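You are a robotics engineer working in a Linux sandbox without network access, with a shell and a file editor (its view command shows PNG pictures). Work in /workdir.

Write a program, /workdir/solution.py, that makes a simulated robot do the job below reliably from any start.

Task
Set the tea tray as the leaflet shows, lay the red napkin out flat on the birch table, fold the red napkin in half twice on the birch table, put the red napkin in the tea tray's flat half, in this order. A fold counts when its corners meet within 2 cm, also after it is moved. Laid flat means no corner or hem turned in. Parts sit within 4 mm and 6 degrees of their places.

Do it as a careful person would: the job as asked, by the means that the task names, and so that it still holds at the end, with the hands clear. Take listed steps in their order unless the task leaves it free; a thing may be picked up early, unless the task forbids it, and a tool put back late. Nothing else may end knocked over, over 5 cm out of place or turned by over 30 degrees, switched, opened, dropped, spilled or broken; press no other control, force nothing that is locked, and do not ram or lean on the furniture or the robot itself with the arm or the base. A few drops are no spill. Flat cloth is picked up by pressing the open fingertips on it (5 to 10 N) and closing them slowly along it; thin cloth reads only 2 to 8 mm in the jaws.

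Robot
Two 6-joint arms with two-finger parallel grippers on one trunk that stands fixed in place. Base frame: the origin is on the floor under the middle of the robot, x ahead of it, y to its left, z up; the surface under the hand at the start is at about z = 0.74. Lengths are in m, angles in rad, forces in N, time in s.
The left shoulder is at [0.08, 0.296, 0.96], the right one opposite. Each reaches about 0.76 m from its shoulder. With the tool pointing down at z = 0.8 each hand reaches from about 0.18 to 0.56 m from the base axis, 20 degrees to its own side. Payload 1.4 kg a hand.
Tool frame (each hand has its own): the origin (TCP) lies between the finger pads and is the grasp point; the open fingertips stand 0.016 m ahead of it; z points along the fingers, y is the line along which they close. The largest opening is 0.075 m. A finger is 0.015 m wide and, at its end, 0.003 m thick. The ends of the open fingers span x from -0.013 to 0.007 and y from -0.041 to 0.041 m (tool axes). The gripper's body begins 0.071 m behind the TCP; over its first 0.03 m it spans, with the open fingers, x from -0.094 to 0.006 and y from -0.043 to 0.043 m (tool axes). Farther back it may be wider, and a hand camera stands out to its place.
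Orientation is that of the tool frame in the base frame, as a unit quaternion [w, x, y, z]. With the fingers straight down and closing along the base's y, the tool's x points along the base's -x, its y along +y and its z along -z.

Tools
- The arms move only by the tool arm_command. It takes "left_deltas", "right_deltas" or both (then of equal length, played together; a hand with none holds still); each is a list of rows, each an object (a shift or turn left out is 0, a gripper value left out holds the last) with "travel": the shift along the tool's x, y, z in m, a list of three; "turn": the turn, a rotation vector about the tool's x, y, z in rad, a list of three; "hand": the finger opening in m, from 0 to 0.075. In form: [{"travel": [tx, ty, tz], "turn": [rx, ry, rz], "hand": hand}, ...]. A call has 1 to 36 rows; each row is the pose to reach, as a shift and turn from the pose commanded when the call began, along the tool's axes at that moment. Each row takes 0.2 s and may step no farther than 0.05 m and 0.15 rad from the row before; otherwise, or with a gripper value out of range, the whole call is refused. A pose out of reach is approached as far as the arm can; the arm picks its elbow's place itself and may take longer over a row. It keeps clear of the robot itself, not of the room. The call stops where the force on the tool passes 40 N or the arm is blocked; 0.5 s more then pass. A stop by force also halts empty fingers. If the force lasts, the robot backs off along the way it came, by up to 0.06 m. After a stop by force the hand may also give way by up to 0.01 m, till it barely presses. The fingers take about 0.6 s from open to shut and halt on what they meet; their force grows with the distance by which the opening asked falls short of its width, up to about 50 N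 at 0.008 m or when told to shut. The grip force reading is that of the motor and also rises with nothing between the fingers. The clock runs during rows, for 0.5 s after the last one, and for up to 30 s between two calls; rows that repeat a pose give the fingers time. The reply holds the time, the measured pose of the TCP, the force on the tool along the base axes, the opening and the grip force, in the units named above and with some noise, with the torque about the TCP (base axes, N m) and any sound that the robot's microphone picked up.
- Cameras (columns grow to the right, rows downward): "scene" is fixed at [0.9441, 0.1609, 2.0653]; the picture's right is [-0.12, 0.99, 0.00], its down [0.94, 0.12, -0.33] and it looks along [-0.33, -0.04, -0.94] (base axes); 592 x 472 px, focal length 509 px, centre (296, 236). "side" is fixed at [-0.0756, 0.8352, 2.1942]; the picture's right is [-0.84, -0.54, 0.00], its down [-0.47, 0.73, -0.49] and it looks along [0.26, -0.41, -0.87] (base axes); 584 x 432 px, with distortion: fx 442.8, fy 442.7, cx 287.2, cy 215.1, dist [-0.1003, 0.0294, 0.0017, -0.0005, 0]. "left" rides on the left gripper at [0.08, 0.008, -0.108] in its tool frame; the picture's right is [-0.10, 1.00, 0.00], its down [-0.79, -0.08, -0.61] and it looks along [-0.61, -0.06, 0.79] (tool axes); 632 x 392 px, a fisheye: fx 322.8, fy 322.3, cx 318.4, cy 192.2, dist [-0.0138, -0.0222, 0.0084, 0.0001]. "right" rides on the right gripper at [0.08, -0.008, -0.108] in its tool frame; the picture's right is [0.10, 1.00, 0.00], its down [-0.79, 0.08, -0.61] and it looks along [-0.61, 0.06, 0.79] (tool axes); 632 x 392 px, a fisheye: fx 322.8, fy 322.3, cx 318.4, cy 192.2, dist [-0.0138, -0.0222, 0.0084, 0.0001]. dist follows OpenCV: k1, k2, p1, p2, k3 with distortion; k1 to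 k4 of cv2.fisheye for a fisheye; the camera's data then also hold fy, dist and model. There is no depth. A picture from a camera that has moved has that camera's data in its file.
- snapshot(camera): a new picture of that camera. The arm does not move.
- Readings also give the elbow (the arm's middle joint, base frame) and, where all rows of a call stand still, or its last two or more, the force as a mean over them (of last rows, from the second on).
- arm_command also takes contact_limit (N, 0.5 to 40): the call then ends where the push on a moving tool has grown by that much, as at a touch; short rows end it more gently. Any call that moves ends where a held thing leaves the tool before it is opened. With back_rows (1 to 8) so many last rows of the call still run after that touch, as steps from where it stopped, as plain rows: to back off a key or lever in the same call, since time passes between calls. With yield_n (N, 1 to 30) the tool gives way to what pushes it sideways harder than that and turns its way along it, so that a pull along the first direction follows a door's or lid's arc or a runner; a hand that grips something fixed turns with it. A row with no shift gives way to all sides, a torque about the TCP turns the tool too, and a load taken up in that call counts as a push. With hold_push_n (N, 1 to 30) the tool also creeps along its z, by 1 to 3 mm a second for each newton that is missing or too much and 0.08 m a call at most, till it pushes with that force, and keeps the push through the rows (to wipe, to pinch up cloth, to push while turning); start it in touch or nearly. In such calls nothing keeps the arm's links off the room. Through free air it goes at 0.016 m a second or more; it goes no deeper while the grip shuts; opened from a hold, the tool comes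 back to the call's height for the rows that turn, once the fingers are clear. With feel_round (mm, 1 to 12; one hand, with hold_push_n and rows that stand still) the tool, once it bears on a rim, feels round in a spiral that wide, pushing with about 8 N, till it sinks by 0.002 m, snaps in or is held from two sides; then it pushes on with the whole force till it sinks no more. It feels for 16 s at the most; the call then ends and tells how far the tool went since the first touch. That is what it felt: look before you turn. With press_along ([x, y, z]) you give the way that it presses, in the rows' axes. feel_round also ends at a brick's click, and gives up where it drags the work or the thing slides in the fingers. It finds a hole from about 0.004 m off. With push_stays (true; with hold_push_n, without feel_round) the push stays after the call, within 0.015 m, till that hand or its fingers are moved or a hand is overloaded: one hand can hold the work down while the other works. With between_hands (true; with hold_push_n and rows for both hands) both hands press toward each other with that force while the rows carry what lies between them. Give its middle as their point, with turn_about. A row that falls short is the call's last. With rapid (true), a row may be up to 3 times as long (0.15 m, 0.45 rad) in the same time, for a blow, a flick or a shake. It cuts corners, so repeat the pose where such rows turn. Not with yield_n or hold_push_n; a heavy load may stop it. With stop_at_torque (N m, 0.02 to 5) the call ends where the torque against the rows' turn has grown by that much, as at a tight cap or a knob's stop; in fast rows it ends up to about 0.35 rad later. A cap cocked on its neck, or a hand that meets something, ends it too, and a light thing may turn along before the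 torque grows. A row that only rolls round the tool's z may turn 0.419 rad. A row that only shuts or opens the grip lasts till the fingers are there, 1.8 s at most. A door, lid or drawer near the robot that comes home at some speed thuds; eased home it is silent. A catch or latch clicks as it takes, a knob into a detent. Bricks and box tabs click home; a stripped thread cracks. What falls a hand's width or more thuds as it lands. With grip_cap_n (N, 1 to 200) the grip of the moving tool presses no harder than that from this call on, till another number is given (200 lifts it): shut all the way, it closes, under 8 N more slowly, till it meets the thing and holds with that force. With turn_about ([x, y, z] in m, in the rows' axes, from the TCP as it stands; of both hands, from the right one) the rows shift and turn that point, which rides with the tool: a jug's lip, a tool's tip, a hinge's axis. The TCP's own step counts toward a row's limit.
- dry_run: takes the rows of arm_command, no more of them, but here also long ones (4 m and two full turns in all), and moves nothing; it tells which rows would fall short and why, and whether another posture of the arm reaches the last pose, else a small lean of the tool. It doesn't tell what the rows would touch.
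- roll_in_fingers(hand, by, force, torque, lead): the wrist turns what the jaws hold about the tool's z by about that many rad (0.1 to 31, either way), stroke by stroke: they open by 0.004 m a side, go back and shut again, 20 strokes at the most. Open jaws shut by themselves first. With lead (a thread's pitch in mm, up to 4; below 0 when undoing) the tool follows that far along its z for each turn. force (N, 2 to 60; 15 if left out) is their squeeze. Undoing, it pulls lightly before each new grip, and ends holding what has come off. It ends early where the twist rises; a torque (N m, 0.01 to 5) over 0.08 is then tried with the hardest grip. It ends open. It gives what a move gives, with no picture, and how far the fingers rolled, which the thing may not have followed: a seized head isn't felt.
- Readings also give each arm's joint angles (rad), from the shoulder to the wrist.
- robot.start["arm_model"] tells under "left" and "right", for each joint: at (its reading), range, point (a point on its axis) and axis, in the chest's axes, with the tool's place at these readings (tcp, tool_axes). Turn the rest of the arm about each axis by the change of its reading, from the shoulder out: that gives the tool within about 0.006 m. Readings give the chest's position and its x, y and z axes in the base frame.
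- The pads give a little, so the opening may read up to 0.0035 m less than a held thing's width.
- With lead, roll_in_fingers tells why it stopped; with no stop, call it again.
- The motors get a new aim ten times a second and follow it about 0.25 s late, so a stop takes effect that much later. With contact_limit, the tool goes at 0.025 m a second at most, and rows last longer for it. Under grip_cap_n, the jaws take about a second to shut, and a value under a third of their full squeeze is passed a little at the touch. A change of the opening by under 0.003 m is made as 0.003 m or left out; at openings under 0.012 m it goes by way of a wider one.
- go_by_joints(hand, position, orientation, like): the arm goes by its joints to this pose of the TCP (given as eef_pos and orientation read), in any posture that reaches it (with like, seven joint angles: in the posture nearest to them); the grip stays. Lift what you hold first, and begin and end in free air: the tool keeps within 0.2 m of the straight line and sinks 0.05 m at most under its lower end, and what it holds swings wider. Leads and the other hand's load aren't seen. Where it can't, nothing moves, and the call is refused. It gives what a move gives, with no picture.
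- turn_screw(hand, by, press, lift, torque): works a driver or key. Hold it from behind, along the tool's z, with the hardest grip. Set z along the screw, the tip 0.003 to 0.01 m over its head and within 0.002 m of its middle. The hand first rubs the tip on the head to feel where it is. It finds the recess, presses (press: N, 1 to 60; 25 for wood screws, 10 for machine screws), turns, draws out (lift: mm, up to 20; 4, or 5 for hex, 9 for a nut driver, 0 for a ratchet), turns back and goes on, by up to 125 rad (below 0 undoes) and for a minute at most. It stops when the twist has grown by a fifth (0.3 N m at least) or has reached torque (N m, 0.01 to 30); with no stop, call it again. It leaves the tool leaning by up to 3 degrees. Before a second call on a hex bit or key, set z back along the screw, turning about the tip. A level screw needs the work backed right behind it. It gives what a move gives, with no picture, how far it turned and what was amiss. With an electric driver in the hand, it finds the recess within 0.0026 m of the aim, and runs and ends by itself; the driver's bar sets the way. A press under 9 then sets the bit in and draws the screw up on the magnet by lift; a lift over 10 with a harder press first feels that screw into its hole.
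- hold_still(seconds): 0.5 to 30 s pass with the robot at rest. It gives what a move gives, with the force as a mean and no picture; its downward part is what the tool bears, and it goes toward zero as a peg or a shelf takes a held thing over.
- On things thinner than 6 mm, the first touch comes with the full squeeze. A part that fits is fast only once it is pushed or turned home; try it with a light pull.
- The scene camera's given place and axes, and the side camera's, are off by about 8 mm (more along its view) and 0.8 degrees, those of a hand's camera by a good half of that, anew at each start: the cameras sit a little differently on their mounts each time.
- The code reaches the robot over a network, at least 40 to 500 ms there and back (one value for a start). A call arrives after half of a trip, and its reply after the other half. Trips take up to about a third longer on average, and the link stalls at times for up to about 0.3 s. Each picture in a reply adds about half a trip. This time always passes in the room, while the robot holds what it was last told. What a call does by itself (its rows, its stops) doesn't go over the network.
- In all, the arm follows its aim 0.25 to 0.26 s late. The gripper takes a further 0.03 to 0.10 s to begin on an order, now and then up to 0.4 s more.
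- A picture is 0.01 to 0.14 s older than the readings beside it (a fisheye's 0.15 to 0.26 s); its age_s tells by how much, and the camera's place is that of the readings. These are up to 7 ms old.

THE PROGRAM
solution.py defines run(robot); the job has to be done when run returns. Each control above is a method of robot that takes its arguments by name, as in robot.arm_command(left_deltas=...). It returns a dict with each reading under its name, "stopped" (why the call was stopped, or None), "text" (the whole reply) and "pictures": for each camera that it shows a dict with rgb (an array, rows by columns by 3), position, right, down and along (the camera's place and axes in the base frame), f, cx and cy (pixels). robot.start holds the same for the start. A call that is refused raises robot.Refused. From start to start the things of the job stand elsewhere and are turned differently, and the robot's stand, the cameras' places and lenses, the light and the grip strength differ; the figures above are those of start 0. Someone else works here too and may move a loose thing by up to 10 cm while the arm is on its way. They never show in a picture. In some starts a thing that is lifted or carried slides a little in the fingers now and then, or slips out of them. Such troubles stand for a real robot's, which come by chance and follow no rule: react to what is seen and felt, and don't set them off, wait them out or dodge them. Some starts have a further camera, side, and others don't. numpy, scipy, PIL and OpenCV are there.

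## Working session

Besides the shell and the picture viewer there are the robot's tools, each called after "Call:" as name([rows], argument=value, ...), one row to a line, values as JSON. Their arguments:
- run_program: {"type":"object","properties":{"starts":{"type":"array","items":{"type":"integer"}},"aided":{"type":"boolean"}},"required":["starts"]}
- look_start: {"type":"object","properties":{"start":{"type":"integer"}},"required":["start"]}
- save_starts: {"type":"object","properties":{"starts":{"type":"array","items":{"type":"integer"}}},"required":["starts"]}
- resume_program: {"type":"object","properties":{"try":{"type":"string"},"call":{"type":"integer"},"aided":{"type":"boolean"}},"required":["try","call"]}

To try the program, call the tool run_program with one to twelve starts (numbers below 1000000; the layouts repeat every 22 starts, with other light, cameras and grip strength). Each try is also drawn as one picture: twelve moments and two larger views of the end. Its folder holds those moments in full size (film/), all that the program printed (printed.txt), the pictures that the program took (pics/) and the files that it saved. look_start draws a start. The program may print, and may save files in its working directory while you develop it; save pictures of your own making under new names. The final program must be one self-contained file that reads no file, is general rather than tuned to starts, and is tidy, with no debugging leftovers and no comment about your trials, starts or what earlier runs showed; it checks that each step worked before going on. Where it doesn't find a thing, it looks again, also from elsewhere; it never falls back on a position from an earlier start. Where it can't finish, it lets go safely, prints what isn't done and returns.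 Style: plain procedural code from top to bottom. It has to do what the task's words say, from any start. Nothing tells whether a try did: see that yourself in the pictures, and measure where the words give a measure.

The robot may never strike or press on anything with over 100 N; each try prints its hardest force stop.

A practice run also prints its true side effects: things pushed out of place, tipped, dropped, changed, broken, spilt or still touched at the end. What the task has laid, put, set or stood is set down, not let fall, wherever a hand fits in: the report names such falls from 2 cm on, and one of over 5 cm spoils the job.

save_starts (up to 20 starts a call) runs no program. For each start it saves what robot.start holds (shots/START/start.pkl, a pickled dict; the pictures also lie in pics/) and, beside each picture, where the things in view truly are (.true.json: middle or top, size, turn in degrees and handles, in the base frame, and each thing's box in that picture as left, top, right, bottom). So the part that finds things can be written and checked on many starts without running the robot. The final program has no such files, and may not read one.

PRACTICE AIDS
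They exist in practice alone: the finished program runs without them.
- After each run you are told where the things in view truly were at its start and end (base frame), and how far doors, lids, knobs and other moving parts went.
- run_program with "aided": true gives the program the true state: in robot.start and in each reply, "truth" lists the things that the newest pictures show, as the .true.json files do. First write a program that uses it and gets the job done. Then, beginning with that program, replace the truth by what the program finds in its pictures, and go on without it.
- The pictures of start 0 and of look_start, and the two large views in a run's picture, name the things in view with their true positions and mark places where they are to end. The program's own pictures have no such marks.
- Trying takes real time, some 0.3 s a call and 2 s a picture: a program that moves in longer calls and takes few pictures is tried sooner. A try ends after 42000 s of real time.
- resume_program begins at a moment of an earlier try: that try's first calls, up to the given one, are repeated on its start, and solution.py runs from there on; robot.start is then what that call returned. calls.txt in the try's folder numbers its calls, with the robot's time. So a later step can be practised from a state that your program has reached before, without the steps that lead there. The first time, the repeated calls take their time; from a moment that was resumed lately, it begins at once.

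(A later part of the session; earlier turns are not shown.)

```bash
cd /workdir && cat src/f_hands.py
```

```text
# ---------------------------------------------------------------- planning moves with cloth

PINCH = 0.055                              # the opening from which a pleat is taken up
STROKE = 0.004                             # the opening with which cloth is stroked
STIFFNESS = np.array([340, 350, 350, 35, 18, 12])       # of the joints, in N m per rad
GIVE = 0.00015                             # of the links, in m per N


def fingertips(spot, azimuth, lean, level=0.0):
    """The tool's pose when its fingertips are `level` over a spot of the table."""
    axes = tool(azimuth, lean)
    return pose((spot[0], spot[1], TABLE_Z + level) - axes @ (np.clip(0.04 * lean, -0.006, 0.007), 0, TIP), axes)


TURNS, LEANS = (values.ravel() * DEG for values in np.meshgrid(np.arange(0, 360, 15), np.r_[-40:41:10, 48]))
SLIDING = 2 * np.maximum(np.abs(LEANS) - 12 * DEG, 0) ** 2       # the fault of fingers that slide as they press
BODY_POINTS = np.vstack([HAND_POINTS[HAND_POINTS[:, 2] < -0.02], box_corners((-0.08, -0.005), (-0.035, 0.035), (-0.2,))])
# Balls (x, y, z, radius) that hold a hand and its camera.
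HAND_BALLS = np.vstack([(-0.003, 0, 0.002, 0.016), (-0.012, 0, -0.025, 0.025), (-0.028, 0, -0.052, 0.033),
                        np.c_[box_corners((-0.022, -0.066), (-0.018, 0.018), (-0.095,)), [0.032] * 4],
                        (-0.044, 0, -0.13, 0.045), (0.025, 0, -0.12, 0.015), (0.05, 0, -0.12, 0.015), (0.088, 0, -0.118, 0.025)])


def arm_balls(w, hand, frames):
    """Balls that hold an arm from its elbow on, for each of many tool poses: their middles and radii."""
    arm = w["arms"][hand]
    swing, lift, elbow, bend = solve_joints(arm, frames).T[:4, :, None]
    out, pitch = np.c_[toward(arm["signs"][0] * swing[:, 0]), 0 * swing], bend + lift + elbow - np.pi / 2
    wrist = at_each(frames, arm["wrist"][None])[:, 0]
    knuckle = wrist - arm["link"] * (np.cos(pitch) * out - np.sin(pitch) * UP)
    elbow = (arm["base"] + arm["shoulder"][0] * out + arm["shoulder"][2] * UP
             + arm["upper"] * (np.sin(lift) * out + np.cos(lift) * UP))
    links = np.concatenate([np.linspace(elbow, knuckle, 6, axis=1), np.linspace(wrist, knuckle, 2, False, axis=1)], 1)
    return np.concatenate([links, at_each(frames, HAND_BALLS[:, :3])], 1), np.r_[[0.048] * 5, [0.058] * 3, HAND_BALLS[:, 3]]


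def apart_marks(w, frames):
    """Marks for how far the arms keep apart, with each of the left one's tool poses and each of the right one's."""
    (left, radii), (right, _) = (arm_balls(w, hand, np.array(frames[hand])) for hand in HANDS)
    gaps = cdist(left.reshape(-1, 3), right.reshape(-1, 3)).reshape(len(left), len(radii), len(right), len(radii))
    return ((gaps - radii).min(3) - radii[:, None]).min(1) / 0.025 - 0.7


def pose_marks(w, hand, frames):
    """Marks for tool poses: 1 where the arm is well within its range and clear of things, below 0 where it isn't."""
    points = at_each(frames, BODY_POINTS)
    x, y, z = np.moveaxis(apply(inverse(on_table(w["places"]["table"])), points), -1, 0)
    leaflet, bench = np.max([-x, -0.18 - y, z - 0.28], 0).min(-1), np.maximum(y + TABLE[1] + 0.08, z - 0.2).min(-1)
    gaps = np.min([clearance(w, points), plate_clearance(points), leaflet, bench], 0)
    return np.minimum(np.minimum(joint_room(w, hand, frames) / 0.12, gaps / 0.012), 1)


TIP_POSES = np.array([fingertips((0, 0), turn + np.pi / 2, lean, -TABLE_Z) for turn, lean in zip(TURNS, LEANS)])


def tool_choices(w, hand, spot, closing=0.0, level=0.0, roll=(0, 0, 0), which=slice(None)):
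    """Poses with the fingertips on a spot, for each lean and each turn from a closing direction; and their marks."""
    frames = pose(np.r_[spot, TABLE_Z + level], rot(roll) @ rot(closing * UP)) @ TIP_POSES[which]
    return frames, pose_marks(w, hand, frames) - 0.3 * LEANS[which] ** 2


def stances(w, spots, closings, faults, level=0.0, roll=(0, 0, 0)):
    """The likeliest of each hand's tool choices, given their faults: indices, poses, and a mark for each pair.

    A hand with no spot stays where it is.
    """
    indices, frames, marks = {}, {}, {}
    for hand in HANDS:
        indices[hand], frames[hand], marks[hand] = np.zeros(1, int), aim(w, hand)[None], np.ones(1)
        if hand in spots:
            which = np.flatnonzero(faults[hand] < 1)
            poses, worth = tool_choices(w, hand, spots[hand], closings[hand], level, roll, which)
            best = np.argsort(faults[hand][which] - worth)[:max(1, min(40, np.sum(worth > 0)))]
            indices[hand], frames[hand], marks[hand] = which[best], poses[best], worth[best]
    return indices, frames, np.minimum(np.minimum.outer(marks["left"], marks["right"]), apart_marks(w, frames))


def reaching(w, hand, targets, enough=1):
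    """Poses in the air, with the fingers pointed farther outward where the arm needs that; and their marks."""
    tips, pitches = at_each(targets, TIP * UP[None]), np.arange(0, 80, 5) * DEG
    turns = pitches[:, None] * unit(np.cross(tips - w["arms"][hand]["base"], UP))
    poses = np.repeat(targets[:, None], len(pitches), 1)
    poses[..., :3, 3] -= tips
    poses[..., :3, :] = Rotation.from_rotvec(turns.reshape(-1, 3)).as_matrix().reshape(turns.shape + (3,)) @ poses[..., :3, :]
    poses[..., :3, 3] += tips
    marks = pose_marks(w, hand, poses.reshape(-1, 4, 4)).reshape(poses.shape[:2])
    best = np.arange(len(targets)), (np.minimum(marks, enough) - 0.5 * pitches).argmax(1)
    return poses[best], marks[best]


def routes_of(w, starts, ends, turn, trail, steps):
    """Poses that take the hands from `starts` to `ends`, turning round each other by `turn`.

    A step is the share of the way, a shift along `trail` and a rise.
    """
    first, last = (np.mean([frame[:3, 3] for frame in frames.values()], 0) for frames in (starts, ends))
    return {hand: [starts[hand], *reaching(w, hand, np.array([
        pose(first + share * (last - first) + np.r_[ahead * trail, up], rot(share * turn * UP))
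        @ between(pose(-first) @ starts[hand], inverse(pose(last, rot(turn * UP))) @ ends[hand], share)
        for share, ahead, up in steps]))[0]] for hand in starts}


def route_mark(w, routes):
    """A mark for moving one or both hands through their lists of poses."""
    count = max(map(len, routes.values()))
    apart_mark = np.diag(apart_marks(w, {hand: routes.get(hand, [aim(w, hand)] * count) for hand in HANDS})).min()
    return min(apart_mark, *(pose_marks(w, hand, np.array(route)).min() for hand, route in routes.items()))


def with_risk(mark):
    """A mark, lowered further where it leaves little room for corrections."""
    return mark - 2 * np.maximum(0.35 - mark, 0)


def plan_carry(w, spots, closings, choices, strictness, level=0.008):
    """The best way to take cloth at `spots` (one per hand) and bring it to one of `choices`.

    A choice is its worth, the hands' spots and closing directions at the end, the cloth's turn, the direction in
    which it trails, the rotation vector by which the fingers are then tilted, and the steps of the route.
    `strictness` weighs the left and the right hand's keeping to their closing directions, not twisting the cloth,
    and not swinging it in its own plane. Returns a mark and the routes.
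    """
    askew = {hand: weight * wrapped(TURNS, np.pi) ** 2 + SLIDING for hand, weight in zip(HANDS, strictness)}
    twisted = (strictness[2] * wrapped(TURNS - TURNS[:, None]) ** 2
               + strictness[3] * ((LEANS - LEANS[:, None]) * np.cos(TURNS)) ** 2)
    taken, firsts, taking = stances(w, spots, closings, askew)
    pairs = np.argwhere(taking > 0)
    best = (-np.inf, None)
    for worth, ends, directions, turn, trail, tilt, steps in sorted(choices, key=lambda choice: -choice[0]):
        if not len(pairs) or worth + taking.max() <= best[0]:
            break
        faults = {hand: (hand in spots) * (askew[hand][:, None] + twisted)[taken[hand]] for hand in HANDS}
        laid, lasts, laying = stances(w, ends, directions, {hand: faults[hand].min(0) for hand in ends}, level, tilt)
        if worth + laying.max() <= best[0] or laying.max() <= 0:
            continue
        _, ahead, up = max(map(tuple, steps))
        left, right = (reaching(w, hand, pose(np.r_[ahead * trail, up]) @ lasts[hand])[1] + 9 * (hand not in spots) for hand in HANDS)
        laying = np.minimum(laying, np.minimum.outer(left, right))
        left, right = (faults[hand][:, laid[hand]][pairs[:, side]] for side, hand in enumerate(HANDS))
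        worths = worth - (left[:, :, None] + right[:, None]) / 2
        hopes = worths + with_risk(np.minimum(taking[taking > 0][:, None, None], np.where(laying > 0, laying, -np.inf)))
        for _ in range(5):
            pair, *last = where = np.unravel_index(hopes.argmax(), hopes.shape)
            if hopes[where] <= best[0]:
                break
            routes = routes_of(w, *({hand: frames[hand][picks[HANDS.index(hand)]] for hand in spots}
                                    for frames, picks in ((firsts, pairs[pair]), (lasts, last))), turn, trail, steps)
            mark = route_mark(w, routes)
            found = min(hopes[where], worths[where] + with_risk(mark))
            if mark > 0 and found > best[0]:
                best = (found, routes)
            alike = [np.cos(turns[:, None] - turns) > 0.7 for hand in HANDS for turns in (TURNS[taken[hand]], TURNS[laid[hand]])]
            hopes[np.ix_(alike[0][pairs[pair, 0], pairs[:, 0]] & alike[2][pairs[pair, 1], pairs[:, 1]],
                         alike[1][last[0]], alike[3][last[1]])] = -np.inf
    return best


def plan_slide(w, paths, closings=None):
    """The best routes for sliding fingertips through lists of spots on the table, and a mark for them.

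    `closings` gives the direction in which the fingers are to close at each spot.
    """
    count, frames, marks = max(map(len, paths.values())), {}, {}
    faults = SLIDING / 2 + 0.1 * LEANS ** 2 + bool(closings) * wrapped(TURNS, np.pi) ** 2
    for hand in HANDS:
        frames[hand], marks[hand] = np.tile(aim(w, hand), (count, 1, 1, 1)), np.ones(1)
        if hand in paths:
            poses, worths = zip(*(tool_choices(w, hand, *stop) for stop in zip(paths[hand], closings or [0] * count)))
            worth = np.min(worths, 0)
            worth = np.where(worth > -0.1, 0.1 * worth + np.minimum(worth, 0.5) - faults, -np.inf)
            best = np.argsort(-worth)[:60]
            frames[hand], marks[hand] = np.array(poses)[:, best], worth[best]
    gaps = np.min([apart_marks(w, {hand: frames[hand][stop] for hand in HANDS}) for stop in range(count)], 0)
    pairs = np.minimum(np.where(gaps > 0, gaps, -np.inf), np.minimum.outer(*marks.values())) + 0.01 * np.add.outer(*marks.values())
    picks = dict(zip(HANDS, np.unravel_index(pairs.argmax(), pairs.shape)))
    return pairs.max(), {hand: list(frames[hand][:, picks[hand]]) for hand in paths}


def go_high(w, targets, width, level=TRAVEL_Z):
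    """Take hands to their poses by the high route: together, or one by one where they might meet. True if they are there."""
    for way in ((1, 0, 0), (0, 1, 0.5), (1, 1, 1), None):
        routes = {hand: high_route(w, hand, target, level) for hand, target in targets.items()}
        turns = [list(routes)]
        if len(routes) > 1:
            marks = np.minimum(apart_marks(w, {hand: [aim(w, hand)] + routes[hand] for hand in HANDS}), 2)
            orders = [np.diag(marks), np.r_[marks[:, 0], marks[-1]], np.r_[marks[0], marks[:, -1]]]
            turns = [turns, [["left"], ["right"]], [["right"], ["left"]]][np.argmax([order.mean() for order in orders])]
        if all([move_hands(w, {hand: routes[hand] for hand in turn}, grips={hand: width for hand in turn}, rest=1)
                for turn in turns]):
            return True
        for hand in targets if way else ():
            outward = np.multiply(way, (1, np.sign(w["arms"][hand]["base"][1]), 1))
            move(w, hand, shifted(aim(w, hand), 0.04 * outward), speed=0.08)
    return False


# ---------------------------------------------------------------- handling cloth

def settle(w, hands=HANDS):
    come_to_rest(w)
    w["commanded"].update({hand: read_pose(w, hand) for hand in hands})


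def tip_of(frame):
    return apply(frame, UP * TIP)


def has_cloth(w, hand):
    return 0.0009 < opening(w, hand) < 0.02


def cloth_shift(w, view, red, spot):
    """How far the cloth round a spot lies from where a map has it, as a picture shows it; also how well that fits."""
    xs, ys = map_axes(w)
    row, column = int((spot[0] - xs[0]) / CELL), int((spot[1] - ys[0]) / CELL)
    seen = np.pad(red_map(w, view), 100)[row + 60:row + 141, column + 60:column + 141]
    known = np.pad(red, 100)[row + 35:row + 166, column + 35:column + 166]
    fits = cv2.matchTemplate(known, seen, cv2.TM_CCORR) / max(1, np.abs(seen).sum())
    shifts = -grid((25 * CELL, CELL), (25 * CELL, CELL))
    best = np.argmax(fits.ravel() - np.linalg.norm(shifts, axis=1))
    return shifts[best], fits.ravel()[best]


def hover(w, targets, red, width, smooth=False):
    """Bring the fingertips over their poses on the cloth. Returns the poses as corrected by a look, or None if the
    cloth isn't as the map has it. A `smooth` napkin's outline tells each hand exactly where it is."""
    above = {hand: reaching(w, hand, shifted(target, 0.06 * UP)[None], 0.2)[0][0] for hand, target in targets.items()}
    if not go_high(w, above, width):
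        return None
    come_to_rest(w)
    if smooth and has_moved(w, red):
        return None
    targets, hems = dict(targets), hems_of(napkin_outline(w, red))
    for hand, target in targets.items():
        view = look(w, hand, *[hems] * smooth)
        shift, fits = cloth_shift(w, view, red, tip_of(target))
        print("  cloth shift", hand, np.round(shift * 1000), round(float(fits), 2))  #DBG
        if fits < 0.7:
            return None
        targets[hand] = target if smooth else shifted(target, np.r_[shift, 0])
    for level in (0.025, 0.011)[:1 + smooth]:
        if not move_hands(w, {hand: [shifted(target, level * UP)] for hand, target in targets.items()}, 0.04):
            return None
        settle(w, targets)
    return targets


def has_moved(w, red):
    """Whether the napkin now shows where a map has none of it."""
    fresh = (red_map(w, take(w, w["fixed"][0])) > 0) & (cv2.dilate(red, np.ones((7, 7), np.uint8)) < 0)
    print("  fresh red", fresh.sum() * CELL ** 2 * 1e4)  #DBG
    return fresh.sum() * CELL ** 2 > 0.0008


def pressing(w, hand, frame, force):
    """The pose to ask for so that fingertips that touch the table in a pose press straight down on it."""
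    arm = w["arms"][hand]
    q = solve_joints(arm, frame)
    heights = np.array([tip_of(forward(arm, q + step)[0])[2] for step in 1e-4 * np.eye(7, 6)])
    bent = forward(arm, q - force * (heights[:6] - heights[6]) / 1e-4 / STIFFNESS)[0]
    return shifted(bent @ inverse(forward(arm, q)[0]) @ frame, -GIVE * force * UP)


def press(w, targets, force):
    """Press fingertips on the cloth, from just over it, both alike. Returns the poses in which they touch it."""
    touching, aims = dict(targets), dict(targets)
    print("  above", {hand[0]: np.round((tip_of(hand_pose(w, hand)) - tip_of(targets[hand])) * 1000, 1) for hand in targets})  #DBG
    for push in np.multiply(force, (0.5, 0.8, 1.1)):
        move_hands(w, {hand: [pressing(w, hand, frame, push)] for hand, frame in aims.items()}, 0.03, rest=2)
        for hand, frame in touching.items():
            now, tip = hand_pose(w, hand), tip_of(aims[hand])
            off = tip_of(now) - tip_of(frame)
            rise, levelling = (off[2] + GIVE * push) * UP, rot(0.7 * now[2, 1] * np.cross(UP, now[:3, 1]))
            touching[hand] = shifted(frame, rise)
            aims[hand] = pose(tip + rise - off * (0.7, 0.7, 0), levelling) @ shifted(aims[hand], -tip)
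        print("  press", {hand[0]: (np.round((tip_of(hand_pose(w, hand)) - tip_of(targets[hand])) * 1000, 1), w["reading"][hand + "_ft_force"][2], round(float(np.arcsin(hand_pose(w, hand)[2, 1]) / DEG), 1)) for hand in targets})  #DBG
    return touching


def pinch(w, targets, force, eased=False):
    """Press open fingertips on the cloth and close them slowly along it. If `eased`, they shut only once they are off
    the table, so that no second pleat springs up beside them. Returns each hand's pressing pose and its opening before."""
    touching = press(w, targets, force)
    pressed = {hand: (aim(w, hand), opening(w, hand)) for hand in targets}
    lifted = {hand: [shifted(frame, (0.003 + 0.001 * eased) * UP)] for hand, frame in touching.items()}
    widths = [{hand: share * width for hand, (_, width) in pressed.items()} for share in np.r_[np.linspace(1, 0, 8)[1:], 0]]
    while len(widths) > 3 * eased:
        play(w, {hand: [frame] for hand, (frame, _) in pressed.items()}, widths.pop(0), grip_cap_n=200)
    move_hands(w, lifted, 0.05, rest=2 * eased)
    for grips in widths:
        play(w, lifted, grips)
    print("  pinch", {hand[0]: (opening(w, hand), np.round((tip_of(hand_pose(w, hand)) - tip_of(touching[hand])) * 1000, 1)) for hand in touching})  #DBG
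    return pressed


def unpinch(w, pressed):
    """Let pleats go by opening the fingers while they press on them, which spreads them out again."""
    pressed = {hand: pressed[hand] for hand in pressed if has_cloth(w, hand)}
    if pressed:
        shares = np.r_[0, np.linspace(0, 1, 8)]
        move_hands(w, {hand: [frame] for hand, (frame, _) in pressed.items()}, 0.03)
        play(w, {hand: [frame] * len(shares) for hand, (frame, _) in pressed.items()},
             {hand: shares * width for hand, (_, width) in pressed.items()})
        move_hands(w, {hand: [shifted(hand_pose(w, hand), 0.008 * UP)] for hand in pressed}, 0.05)


def withdraw(w, hands, width=0.02):
    """Open the fingers a little and draw them back from the cloth."""
    play(w, {hand: [aim(w, hand)] * 2 for hand in hands}, {hand: max(width, opening(w, hand)) for hand in hands})
    routes = {}
    for hand in hands:
        ways = unit(np.linspace(-aim(w, hand)[:3, 2], UP + (0.4, 0, 0), 6))
        frames = near_poses(aim(w, hand), 0.05 * ways)
        routes[hand] = [frames[np.argmax(np.minimum(pose_marks(w, hand, frames), 0.5) - 0.02 * np.arange(6))]]
    move_hands(w, routes, speed=0.06)
    settle(w, hands)


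def let_down(w, trail):
    """Let go of a crease: the finger on the side where the cloth trails stays, the other one moves away over the table
    as far as there is room."""
    paths, widths = {}, {}
    for hand in HANDS:
        closing = aim(w, hand)[:3, 1]
        away = np.r_[-np.sign(closing[:2] @ trail) * closing[:2], abs(closing[2])]
        for wide in (0.04, 0.03, 0.022, 0.015):
            widths[hand] = np.linspace(0, wide, 6)[1:]
            paths[hand] = [shifted(aim(w, hand), width / 2 * away) for width in widths[hand]]
            points = apply(paths[hand][-1], hand_points(wide + 0.02))
            if clearance(w, points[points[:, 2] > TABLE_Z]) > 0:
                break
    print("  let down", [width[-1] for width in widths.values()])  #DBG
    for row in range(5):
        play(w, {hand: [paths[hand][row]] for hand in HANDS}, {hand: widths[hand][row] for hand in HANDS})
    withdraw(w, HANDS, 0.015)


def take_cloth(w, red, routes, force, width=PINCH, smooth=False, eased=False):
    """Pinch the cloth where the routes begin. True if each hand holds it; else it is left lying."""
    targets = hover(w, {hand: route[0] for hand, route in routes.items()}, red, width, smooth)
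    if targets is None:
        return False
    pressed = pinch(w, targets, force, eased)
    if holding(w, routes):
        return True
    unpinch(w, pressed)
    withdraw(w, list(routes))
    return False


def slide(w, red, options, closings=None):
    """Press fingertips on the cloth and slide it along the table. Of the `options`, each a list of spots per hand,
    an early one that is well within reach is taken. With `closings` the fingers are open. True if it was done."""
    plans = [plan_slide(w, paths, closings) for paths in options]
    mark, routes = plans[np.argmax([plan[0] - 0.03 * rank for rank, plan in enumerate(plans)])]
    print("  slide", round(mark, 2), describe(routes), {h[0]: np.round(table_coords(w, [apply(p, UP * TIP)[:2] for p in r]), 2).tolist() for h, r in routes.items()})  #DBG
    width = OPEN if closings else STROKE
    targets = mark > -np.inf and hover(w, {hand: route[0] for hand, route in routes.items()}, red, width)
    if not targets or not move_hands(w, {hand: [shifted(targets[hand], 0.006 * UP)] for hand in routes}, 0.04):
        return False
    for hand, route in routes.items():
        lagging = route[:-1] + [shifted(route[-1], 0.01 * unit(route[-1][:3, 3] - route[-2][:3, 3]))]
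        routes[hand] = [shifted(step, (aim(w, hand) - route[0])[:3, 3]) for step in lagging]
    length = sum(max(apart(*route[leg:leg + 2])[0] for route in routes.values()) for leg in range(len(lagging) - 1))
    paths = rows_along(routes, max(0.04, length / 5))
    done = play(w, {hand: routes[hand][:1] * 7 + path[:29] for hand, path in paths.items()}, hold_push_n=3)
    withdraw(w, list(routes), width)
    return done


def span(w, where):
    return np.subtract(*(apply(where(w, hand), UP * TIP) for hand in HANDS))


def pull_taut(w, routes, lag):
    """Part the hands till the cloth holds them back by `lag`; returns the routes, kept that far apart."""
    settle(w)
    for _ in range(7):
        step = 0.007 * unit(span(w, aim))
        move_hands(w, {hand: [shifted(aim(w, hand), side * step)] for hand, side in zip(HANDS, (1, -1))}, 0.05, rest=3)
        if np.linalg.norm(span(w, aim)) - np.linalg.norm(span(w, hand_pose)) > lag or not holding(w, HANDS):
            break
    planned = np.subtract(*(apply(routes[hand][-1], UP * TIP) for hand in HANDS))
    step = (unit(planned) * np.linalg.norm(span(w, aim)) - planned) / 2
    print("  taut", _, np.round(np.linalg.norm([span(w, aim), span(w, hand_pose), planned], axis=1) * 1000))  #DBG
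    return {hand: [shifted(frame, side * step) for frame in routes[hand]] for hand, side in zip(HANDS, (1, -1))}


def holding(w, hands):
    return all(has_cloth(w, hand) for hand in hands)


def carry(w, routes, speed, lag=0):
    """Follow routes with the cloth, pulling it taut at their highest step. True if it was held all the way.

    If it slips from one hand, the other still lays it down.
    """
    top = 1 + max(range(len(routes["left" if "left" in routes else "right"])),
                  key=lambda index: round(min(apply(route[index], UP * TIP)[2] for route in routes.values()), 2) + index * 1e-4)
    done = move_hands(w, {hand: route[1:top] for hand, route in routes.items()}, speed, rest=2)
    routes = {hand: route[top:] for hand, route in routes.items()}
    if lag and holding(w, routes):
        routes = pull_taut(w, routes, lag)
    shot(w, "hang", list(routes))  #DBG
    for _ in range(3):
        if move_hands(w, routes, 0.8 * speed, rest=2):
            return done and holding(w, routes)
        done, routes = False, {hand: route[-1:] for hand, route in routes.items()}
    return False
```

```bash
cd /workdir && cat src/g_lay.py && cat t137.py && cat t95.py && cat dv.py
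```

```text
# ---------------------------------------------------------------- laying the napkin flat

MIDDLE = -0.295                            # the napkin is worked on this far from the table's middle line
LAYING = [(0.1, 0, 0.05), (0.4, 0.115, 0.16), (0.7, 0.23, 0.23), (1, 0.355, 0.255), (1, 0.275, 0.18), (1, 0.195, 0.1),
          (1, 0.12, 0.06), (1, 0.057, 0.048), (1, 0, 0)]


def table_spot(w, ahead, aside):
    """A spot given by its distance from the table's near edge and from its middle line."""
    return apply(on_table(w["places"]["table"]), (ahead - TABLE[0], aside, 0))[:2]


def table_coords(w, spots):
    """The distances of spots from the table's near edge and from its middle line."""
    return turned(np.asarray(spots) - w["places"]["table"][:2], -w["places"]["table"][2]) + (TABLE[0], 0)


def rim_of(middle, angle, halves):
    """Points round a rectangle."""
    points = grid((1, 0.25), (1, 0.25))
    return middle + turned(points[np.abs(points).max(1) == 1] * halves, angle)


def free_room(w, spots):
    """How far some spots keep from the tray, the drying board and the leaflet; and from the table's edges."""
    tray, board, table = (turned(spots - w["places"][name][:2], -w["places"][name][2]) for name in ("tray", "board", "table"))
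    things = [np.max(np.abs(tray) - TRAY, -1), np.max(np.abs(board) - BOARD, -1), np.max((0, -0.18) - table, -1)]
    return np.min(things), np.min(np.array(TABLE) - np.abs(table))


def crease_spots(middle, across, reach):
    """The hands' spots on a line: the left hand's to the left, as seen along the direction `across`."""
    return {hand: middle + side * reach * toward(across + np.pi / 2) for hand, side in zip(HANDS, (1, -1))}


def taking_mark(w, spots, closing):
    """How well the hands can pinch the cloth at their spots, closing in a direction."""
    askew = {hand: (hand in spots) * (8 * wrapped(TURNS, np.pi) ** 2 + SLIDING) for hand in HANDS}
    which, _, marks = stances(w, spots, {hand: closing for hand in spots}, askew)
    return np.max(np.where(marks > 0, marks, -np.inf) - np.add.outer(*(askew[hand][which[hand]] for hand in HANDS)) / 2)


def tipped(trail, angle):
    """The rotation vector that tilts fingers which point down toward a direction."""
    return angle * np.cross(np.r_[toward(trail), 0], UP)


def plan_lay(w, spots, closings):
    """The best way to hang the napkin up by spots on two opposite hems, whichever hand takes which, and to draw it over
    the table toward the near edge: a mark and the routes."""
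    plans, ahead = [], w["places"]["table"][2]
    for hands in (HANDS, HANDS[::-1]):
        taken = dict(zip(hands, spots))
        turn = wrapped(ahead - bearing(taken["left"] - taken["right"]) + np.pi / 2)
        choices = [(-0.3 * (hands != HANDS) - 3 * abs(aside) - 0.3 * abs(tip_over),
                    crease_spots(table_spot(w, -0.012, MIDDLE + aside), ahead, SIDE / 2 - 0.015),
                    {hand: ahead for hand in HANDS}, turn, toward(ahead), tipped(ahead, tip_over), LAYING)
                   for aside, tip_over in grid((0.02, 0.02), (30 * DEG, 15 * DEG))]
        plans.append(plan_carry(w, taken, dict(zip(hands, closings)), choices, (4, 4, 1, 0.5), 0.032))
    return max(plans, key=lambda plan: plan[0])


def lay_by_hem(w, red, routes):
    """Hang the napkin up and draw it down onto the table; and if enough of it lies there to hold the rest, on over the
    near edge, so that the end beyond the fingers falls open. False if it couldn't be taken."""
    if not take_cloth(w, red, routes, 7):
        return False
    along = unit(routes["left"][-1][:3, 3] - routes["right"][-1][:3, 3])
    slack = {hand: route[:1] + [shifted(step, -0.02 * side * along) for step in route[1:-1]]
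             for (hand, route), side in zip(sorted(routes.items()), (1, -1))}
    held = carry(w, slack, 0.15, 0.014)
    rows = map_axes(w)[0] > table_spot(w, 0.13, MIDDLE)[0]
    lying = np.sum(red_map(w, take(w, w["fixed"][0]))[rows] > 0) * CELL ** 2 / SIDE
    print("  lying", held, round(lying * 1000))  #DBG
    share = np.clip((lying - 0.045) / 0.04, 0.15, 1) if held else 0.15
    ends = {hand: shifted(route[-1], (aim(w, hand) - route[-2])[:3, 3] + (1 - share) * (route[-2] - route[-1])[:3, 3] * (1, 1, 0))
            for hand, route in routes.items()}
    move_hands(w, {hand: [between(aim(w, hand), shifted(end, 0.025 * UP), 0.8), end] for hand, end in ends.items()}, 0.08, rest=2)
    shot(w, "laid", HANDS)  #DBG
    withdraw(w, HANDS, 0.03)
    return True


def full_square(outline):
    """The corners that the napkin would have if all of its outline that isn't turned in stayed where it is."""
    def corners_of(x):
        return x[:2] + np.array([(0, 0), (1, 0), (1, 1), (0, 1)]) @ toward(x[2:]) * SIDE

    def misfit(x):
        gaps = beyond(corners_of(x), outline) / 0.003
        return np.r_[np.where(gaps > 0, gaps / 2, np.tanh(gaps / 2)), (x[3] - x[2] - np.pi / 2) / DEG / 2]

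    corners = four_corners(outline)
    starts = [np.r_[corner, angle, angle + np.pi / 2] for corner, side in zip(corners, bearing(sides_of(corners)))
              for angle in (side, side - 8 * DEG)]
    return corners_of(min((least_squares(misfit, start, max_nfev=30) for start in starts), key=lambda found: found.cost).x)


def is_flat(outline, curled=False):
    """Whether an outline is that of the whole napkin: four full, straight hems that end in sharp corners, or in
    `curled` ones, which stand up a little and so look blunt."""
    corners = four_corners(outline)
    sharp = corner_marks(outline)[0][(tips_of(outline)[:, None] + np.arange(-4, 5)) % len(outline)].max(1)
    return (max(cdist(corners, outline).min(1).max(), np.abs(beyond(corners, outline)).max()) < 0.0135 + 0.002 * curled
            and (curled or sharp.min() > 0.16) and np.linalg.norm(sides_of(corners), axis=1).min() > SIDE - 0.011)


def far_side_is_flat(outline):
    """Whether the side of an outline that is farthest from the robot is a full, straight hem with square corners."""
    corners = four_corners(outline)
    corners = np.roll(corners, -np.argmax((corners + sides_of(corners) / 2)[:, 0]), 0)
    sides, points = sides_of(corners), outline[beyond(corners[:2], outline) < 0.08]
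    return (np.linalg.norm(sides[0]) > SIDE - 0.016 and cdist(corners[:2], outline).min(1).max() < 0.018
            and np.abs(beyond(corners, points)).max() < 0.016 and np.abs(unit(sides[[1, 3]]) @ unit(sides[0])).max() < 0.2)


def near_side(w, outline):
    """The left and the right end of the side that is nearest to the robot."""
    points = full_square(outline) if area_of(outline) > 0.75 * SIDE ** 2 else outline
    ahead, aside = table_coords(w, points).T
    return np.array([points[np.argmax(side * aside - 1.2 * ahead)] for side in (1, -1)])


def spread(w, red, outline):
    """Draw a heap out by the near corner on its roomier side."""
    marks, inward = corner_marks(outline)
    ahead, aside = table_coords(w, outline).T
    side = np.sign(MIDDLE - aside.mean())
    corner = max(likely_corners(outline), key=lambda index: marks[index] + 8 * (side * aside[index] - ahead[index]))
    path = [outline[corner] + 0.028 * toward(inward[corner]), table_spot(w, 0.075, MIDDLE - 0.025 + 0.17 * side)]
    slide(w, red, [{hand: path} for hand in HANDS])


def push_over_edge(w, red, outline, depth, back):
    """With a hand near each side, `depth` behind the near hem, stretch the napkin and slide that hem over the table's
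    edge, where what is turned under falls open. With `back`, draw it up again."""
    ends, options = near_side(w, outline), []
    along = unit(ends[0] - ends[1])
    behind, aside = cross(outline - ends.mean(0), along), (outline - ends.mean(0)) @ along
    for depth in depth - np.array([0, 0.02, 0.04]):
        gaps = np.abs(behind - min(depth, 0.7 * behind.max()))
        sides = aside[gaps < gaps.min() + 0.004]
        sides = np.array([sides.max() - 0.04, sides.min() + 0.04])
        stretch = np.clip(0.12 - (sides[0] - sides[1]) / 2, 0.005, 0.03)
        options.append({hand: [ends.mean(0) + side * along + depth * turned(along, -np.pi / 2)]
                        + [table_spot(w, ahead, MIDDLE + side + sign * stretch) for ahead in [0.03] + back * [depth + 0.04]]
                        for hand, side, sign in zip(HANDS, sides, (1, -1))})
    return slide(w, red, options)


def draw_up(w, red, outline, dip):
    """Take the napkin near its far side, let `dip` of its length down over the table's edge, and draw it up again."""
    ahead, aside = table_coords(w, outline).T
    far = ahead[np.abs(aside - aside.mean()) < 0.045]
    far, corners = far[far > far.mean()].min(), four_corners(outline)
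    askew = wrapped(bearing(sides_of(corners)[np.argmax((corners + sides_of(corners) / 2)[:, 0])]), np.pi / 2)
    askew *= area_of(outline) > 0.7 * SIDE ** 2
    paths = [[table_spot(w, far - inset, aside.mean()), table_spot(w, max(0.04, min(far, SIDE - dip if dip else far) - inset), aside.mean()),
              table_spot(w, min(SIDE + 0.03, far + 0.115) - inset, MIDDLE + 0.02)] for inset in (0.055, 0.08, 0.105)]
    slide(w, red, [{"right": path} for path in paths], [np.pi / 2 + askew, np.pi / 2, np.pi / 2])


def lay_by_best_hem(w, red, outline, hems, inset):
    """Lay the napkin by one of `hems`, each a mark and two indices of its outline. False if none could be taken.

    The fingers take the hems on either side of it, clear of the corners, whose tips would stay bent.
    """
    best = (-np.inf, None)
    for mark, first, second in hems[:4]:
        stretches = outline[(np.array([[first], [second]]) + np.outer((-1, 1), np.arange(12, 39))) % len(outline)]
        closings = bearing(stretches[:, -1] - stretches[:, 0])
        worth, routes = plan_lay(w, stretches.mean(1) + inset * toward(closings + (-np.pi / 2, np.pi / 2)), closings)
        print("  hem", round(mark, 2), np.round(table_coords(w, outline[[first, second]]), 2).tolist(), round(worth, 2), routes and describe(routes))  #DBG
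        if worth > -1.2:
            best = max(best, (worth + 4 * mark, routes), key=lambda plan: plan[0])
    return bool(best[1]) and lay_by_hem(w, red, best[1])


def shift_napkin(w, red, outline, middle, turn):
    """Slide the napkin till its middle is at a spot, and turn it, with a hand on each side."""
    corners = four_corners(outline)
    centre, way = corners.mean(0), middle - corners.mean(0)
    side = np.argmax(sides_of(corners)[:, 1])
    along = sides_of(corners)[side] / 2 - 0.04 * unit(sides_of(corners)[side])
    lead = np.clip(cross(unit(along), way) / 0.15, -0.3, 0.3) * sides_of(corners)[(side + 1) % 4]
    slide(w, red, [{hand: [centre + spot, middle + turned(spot, turn)]
                    for hand, spot in zip(HANDS, (lead + share * along, lead - share * along))} for share in (1, 0.7)])


def shake_out(w, red, spot):
    """Lift the napkin by its top layer at a spot, so that its folds fall open, and draw it down again."""
    trails = w["places"]["table"][2] + np.array([-45, 45]) * DEG
    choices = [(0, table_spot(w, 0.09, MIDDLE - 0.15 * np.sin(trail)), trail) for trail in trails]
    steps = [(0.1, 0, 0.05), (0.5, 0.12, 0.2), (1, 0.24, 0.3), (1, 0.12, 0.15), (1, 0, 0)]
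    _, routes = max((plan_carry(w, {hand: spot}, {hand: 0}, [(worth, {hand: end}, {hand: 0}, 0, toward(trail), 0 * UP, steps)
                                                             for worth, end, trail in choices], (0, 0, 0.3, 0.05), 0.015)
                     for hand in HANDS), key=lambda plan: plan[0])
    print("  shake", round(_, 2), routes and describe(routes))  #DBG
    if routes and take_cloth(w, red, routes, 6):
        carry(w, routes, 0.15)
        withdraw(w, list(routes), 0.03)


def stroke_corner(w, red, outline):
    """Press shut fingertips on the cloth behind its bluntest corner: one holds it while the other strokes the corner down."""
    corners = full_square(outline)
    blunt = cdist(corners, outline).min(1).argmax()
    inward = bearing(corners[blunt - 2] - corners[blunt])
    spots = corners[blunt] + np.outer((0.05, 0.01), toward(inward))
    mark, routes = max((plan_slide(w, {hand: spots}, [inward] * 2) for hand in HANDS), key=lambda plan: plan[0])
    print("  stroke", round(mark, 2), describe(routes), np.round(cdist(corners, outline).min(1) * 1000), table_coords(w, corners[blunt]))  #DBG
    hand, = routes
    targets = mark > -0.3 and hover(w, {hand: routes[hand][0]}, red, STROKE, True)
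    if targets:
        press(w, targets, 4)
        tip, tilt, widths = tip_of(aim(w, hand)), pose(turn=rot(tipped(inward, -3.5 * DEG))), np.linspace(0, 0.056, 11)
        shot(w, "stroke", [hand])  #DBG
        poses = near_poses(shifted(aim(w, hand), -tip), np.outer(-0.008 - 0.55 * widths, np.r_[toward(inward), 0]))
        play(w, {hand: pose(tip) @ tilt @ poses}, {hand: STROKE + widths})
        shot(w, "stroke", [hand])  #DBG
        withdraw(w, [hand])
        shot(w, "stroke", [hand])  #DBG


def lay_flat(w):
    """Lay the napkin out till it is flat. Returns its map and its outline."""
    done = []
    for _ in range(24):
        red, outline = see_napkin(w)
        area = area_of(outline) / SIDE ** 2
        since = done[len(done) - done[::-1].index("lay"):] if "lay" in done else done
        overhangs, far_side_flat = table_coords(w, outline)[:, 0].min() < 0.004, area > 0.6 and far_side_is_flat(outline)
        shot(w, "flat", w["fixed"][:1]); checkpoint(w, "flat%d" % _); corners = four_corners(outline)  #DBG
        print("FLAT", done[-1:], round(area, 3), np.round(np.linalg.norm(sides_of(corners), axis=1) * 1000), np.round(cdist(corners, outline).min(1) * 1000), round(np.abs(beyond(corners, outline)).max() * 1000), "far flat", far_side_flat)  #DBG
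        if not overhangs and is_flat(outline, done.count("dip") > 1 and since.count("stroke") > 1):
            return red, outline
        if not overhangs and is_flat(outline, True) and since.count("stroke") < 2:
            stroke_corner(w, red, outline)
            done.append("stroke")
        elif done[-1:] == ["push"] or done[-1:] == ["lay"] and far_side_flat:
            draw_up(w, red, outline, 0.12 + 0.035 * since.count("dip"))
            done.append("dip")
        elif overhangs and done[-1:] != ["spread"] and done[-3:] != ["draw"] * 3:
            draw_up(w, red, outline, 0)
            done.append("draw")
        elif area < 0.42 and "spread" not in since[-2:]:
            spread(w, red, outline)
            done.append("spread")
        elif far_side_flat and since.count("push") < 2:
            push_over_edge(w, red, outline, 0.085, False)
            done.append("push")
        elif done[-1:] in (["comb"], ["draw"], ["dip"]):
            laid = lay_by_best_hem(w, red, outline, likely_hems(outline), 0.015 + 0.006 * ("miss" in since))
            done.append("lay" if laid else "miss")
        else:
            push_over_edge(w, red, outline, 0.12, True)
            done.append("comb")
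    raise RuntimeError("the napkin could not be laid flat")
# every 'meet the other arm'/'leant' event before any BAD: model's gap there
from dv import *
import sys,dv,re
for d in sum([sorted(glob.glob(f'runs/{r}*')) for r in sys.argv[1].split(',')],[]):
    run=d[5:]; txt=open(d+'/dbg.txt').read().split('\nBAD')[0]; E=[(int(l.split()[1]),l) for l in txt.split('\n') if l.startswith('  !!') and ('other arm' in l or 'leant' in l or 'posture' in l)]
    for c,l in E:
        cs=calls(run); w=state(run,min(cs,key=lambda x:abs(x-c))); w['reading']=dv._L[run][0][c][2]
        F={h:[read_pose(w,h)] for h in HANDS}; (a,r),(b,_)=(arm_balls(w,h,np.array(F[h])) for h in HANDS); G=cdist(a[0],b[0])-r-r[:,None]; i,j=np.unravel_index(G.argmin(),G.shape)
        print(run[9:],c,'gap',round(G.min()*1000),(int(i),int(j)),[np.round(F[h][0][:3,3],2).tolist() for h in HANDS],[v[0] for v in describe(F).values()],''.join(k[0] for k in ('meet','leant','posture','blocked') if k in l))
    dv._L.clear()
# t95.py RUNS : replan fold 1 on logged flat states, then fold 2 on the predicted crease
from dv import *
import sys,dv,lib,os,time
from multiprocessing import Pool
FL=pickle.load(open('flats2.pkl','rb'))
def flat_state(run): return FL.get(run,(None,None))
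def chain2(w,m,R):
    if not R: return 'none'
    l,r=(tip_of(R[h][-1])[:2] for h in HANDS); across=bearing(l-r)-np.pi/2; middle=(l+r)/2+(SIDE/4-BITE)*toward(across)
    line={"left": middle-(SIDE/4-.011)*toward(across),"right": middle+(SIDE/4-RIDGE_INSET)*toward(across)}
    m2,R2=plan_second_fold(w,line); D=describe(R); first=bearing(np.subtract(*(tip_of(R[h][0])[:2] for h in HANDS)))-np.pi/2
    tw=[int(wrapped((D[h][1][0]-D[h][0][0])*DEG-(across-first))/DEG) for h in 'lr']
    S=lambda x:str(x).replace(' ','').replace("'",'')
    return f"{m:.2f} {S(D)} tw{S(tw)} ac{across/DEG:.0f} M{S(np.round(table_coords(w,middle),2).tolist())} | {m2:.2f} "+(S(describe(R2)) if R2 else '')
def f(run):
    w,o=flat_state(run)
    if w is None: return
    c=four_corners(o); t=time.time(); m,R=plan_first_fold(w,side_middles(o)); t=time.time()-t
    return f"{run[9:]} {np.round(w['places']['table'][:2],2)} {np.round(table_coords(w,c.mean(0)),2)} {wrapped(bearing(sides_of(c)[0]),np.pi/2)/DEG:.0f} {t:.0f}s "+chain2(w,m,R)
if __name__=='__main__':
    runs=[os.path.basename(r) for a in sys.argv[1].split(',') for r in sorted(glob.glob(f'runs/{a}*'))]
    with Pool(2) as p:
        for o in p.imap(f,runs):
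            if o: print(o,flush=True)
import pickle,cv2,numpy as np,glob,json
from lib import *
from tl import sheet
np.set_printoptions(precision=4,suppress=True,linewidth=170)
def load(run): return sum((pickle.load(open(f,'rb')) for f in sorted(glob.glob(glob.glob(f'runs/{run}')[0]+'/log*.pkl'))),[])
def world(run,tag):
    return pickle.load(open(f'runs/{run}/w_{tag}.pkl','rb'))
class One:
    def __init__(s,r): s.r=r; s.log=[]
    def snapshot(s,camera): return s.r
def view_at(w,log,i):
    j=max(k for k in range(i) if 'left_eef_pos' in log[k][2])
    w['reading']=log[j][2]; w['robot']=One(log[i][2])
    v=take(w,log[i][1]['camera']); v['call']=i; v['truth']={t['name']:t for t in log[i][2].get('truth') or []}
    return v
def views(w,log,names=None):
    return [view_at(w,log,i) for i,e in enumerate(log) if e[0]=='snapshot' and (names is None or e[1]['camera'] in names)]
def draw(view,outline,good=None,scale=2,camera=None,im=None,color=None):
    if im is None: im=cv2.resize(np.clip(view['rgb'],0,255).astype(np.uint8),None,fx=scale,fy=scale,interpolation=cv2.INTER_CUBIC)
    px=project(view,outline[:,:3],camera)
    for k,p in enumerate(px):
        if abs(p).max()<3000:
            c=color or ((0,255,0) if good is None or good[k] else (255,0,255))
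            cv2.circle(im,tuple(np.round(((p+.5)*scale-.5)*16).astype(int)),16,c,-1,cv2.LINE_AA,4)
    return im
def alltruth(log):
    T={}
    for e in log:
        for t in e[2].get('truth') or []: T.setdefault(t['name'],t)
    return T
import io,contextlib
def quiet(f,*a,**k):
    o=io.StringIO()
    with contextlib.redirect_stdout(o): r=f(*a,**k)
    return r,o.getvalue()
_L={}
def state(run,c):
    if run not in _L: _L[run]=load(run),pickle.load(open(f'runs/{run}/states.pkl','rb'))
    log,S=_L[run]; w=pickle.loads(S[c]); j=max(k for k in range(c) if 'left_eef_pos' in log[k][2]); w['reading']=log[j][2]; w['robot']=One(log[c][2])
    w['robot'].truth={t['name']:t for t in log[c][2].get('truth') or []}
    return w
def calls(run):
    if run not in _L: _L[run]=load(run),pickle.load(open(f'runs/{run}/states.pkl','rb'))
    return sorted(_L[run][1])
def overlay(w,v,name,frame=None,size=200,scale=2):
    f=w['parts'][name] if frame is None else frame
    o=part_outline(name,f,v['pose'][:3,3]); o=o[~hidden(o[:,:3],v['pose'][:3,3],drums_of({name:f}))]
    vv=dict(v,rgb=255*(v['rgb']/255)**.7); im=draw(vv,o,scale=scale,color=(255,0,255))
    c=project(v,apply(f,UP*height(name)/2))
    return cv2.getRectSubPix(im,(int(size*scale),int(size*scale)),tuple(float(a) for a in c*scale))
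```

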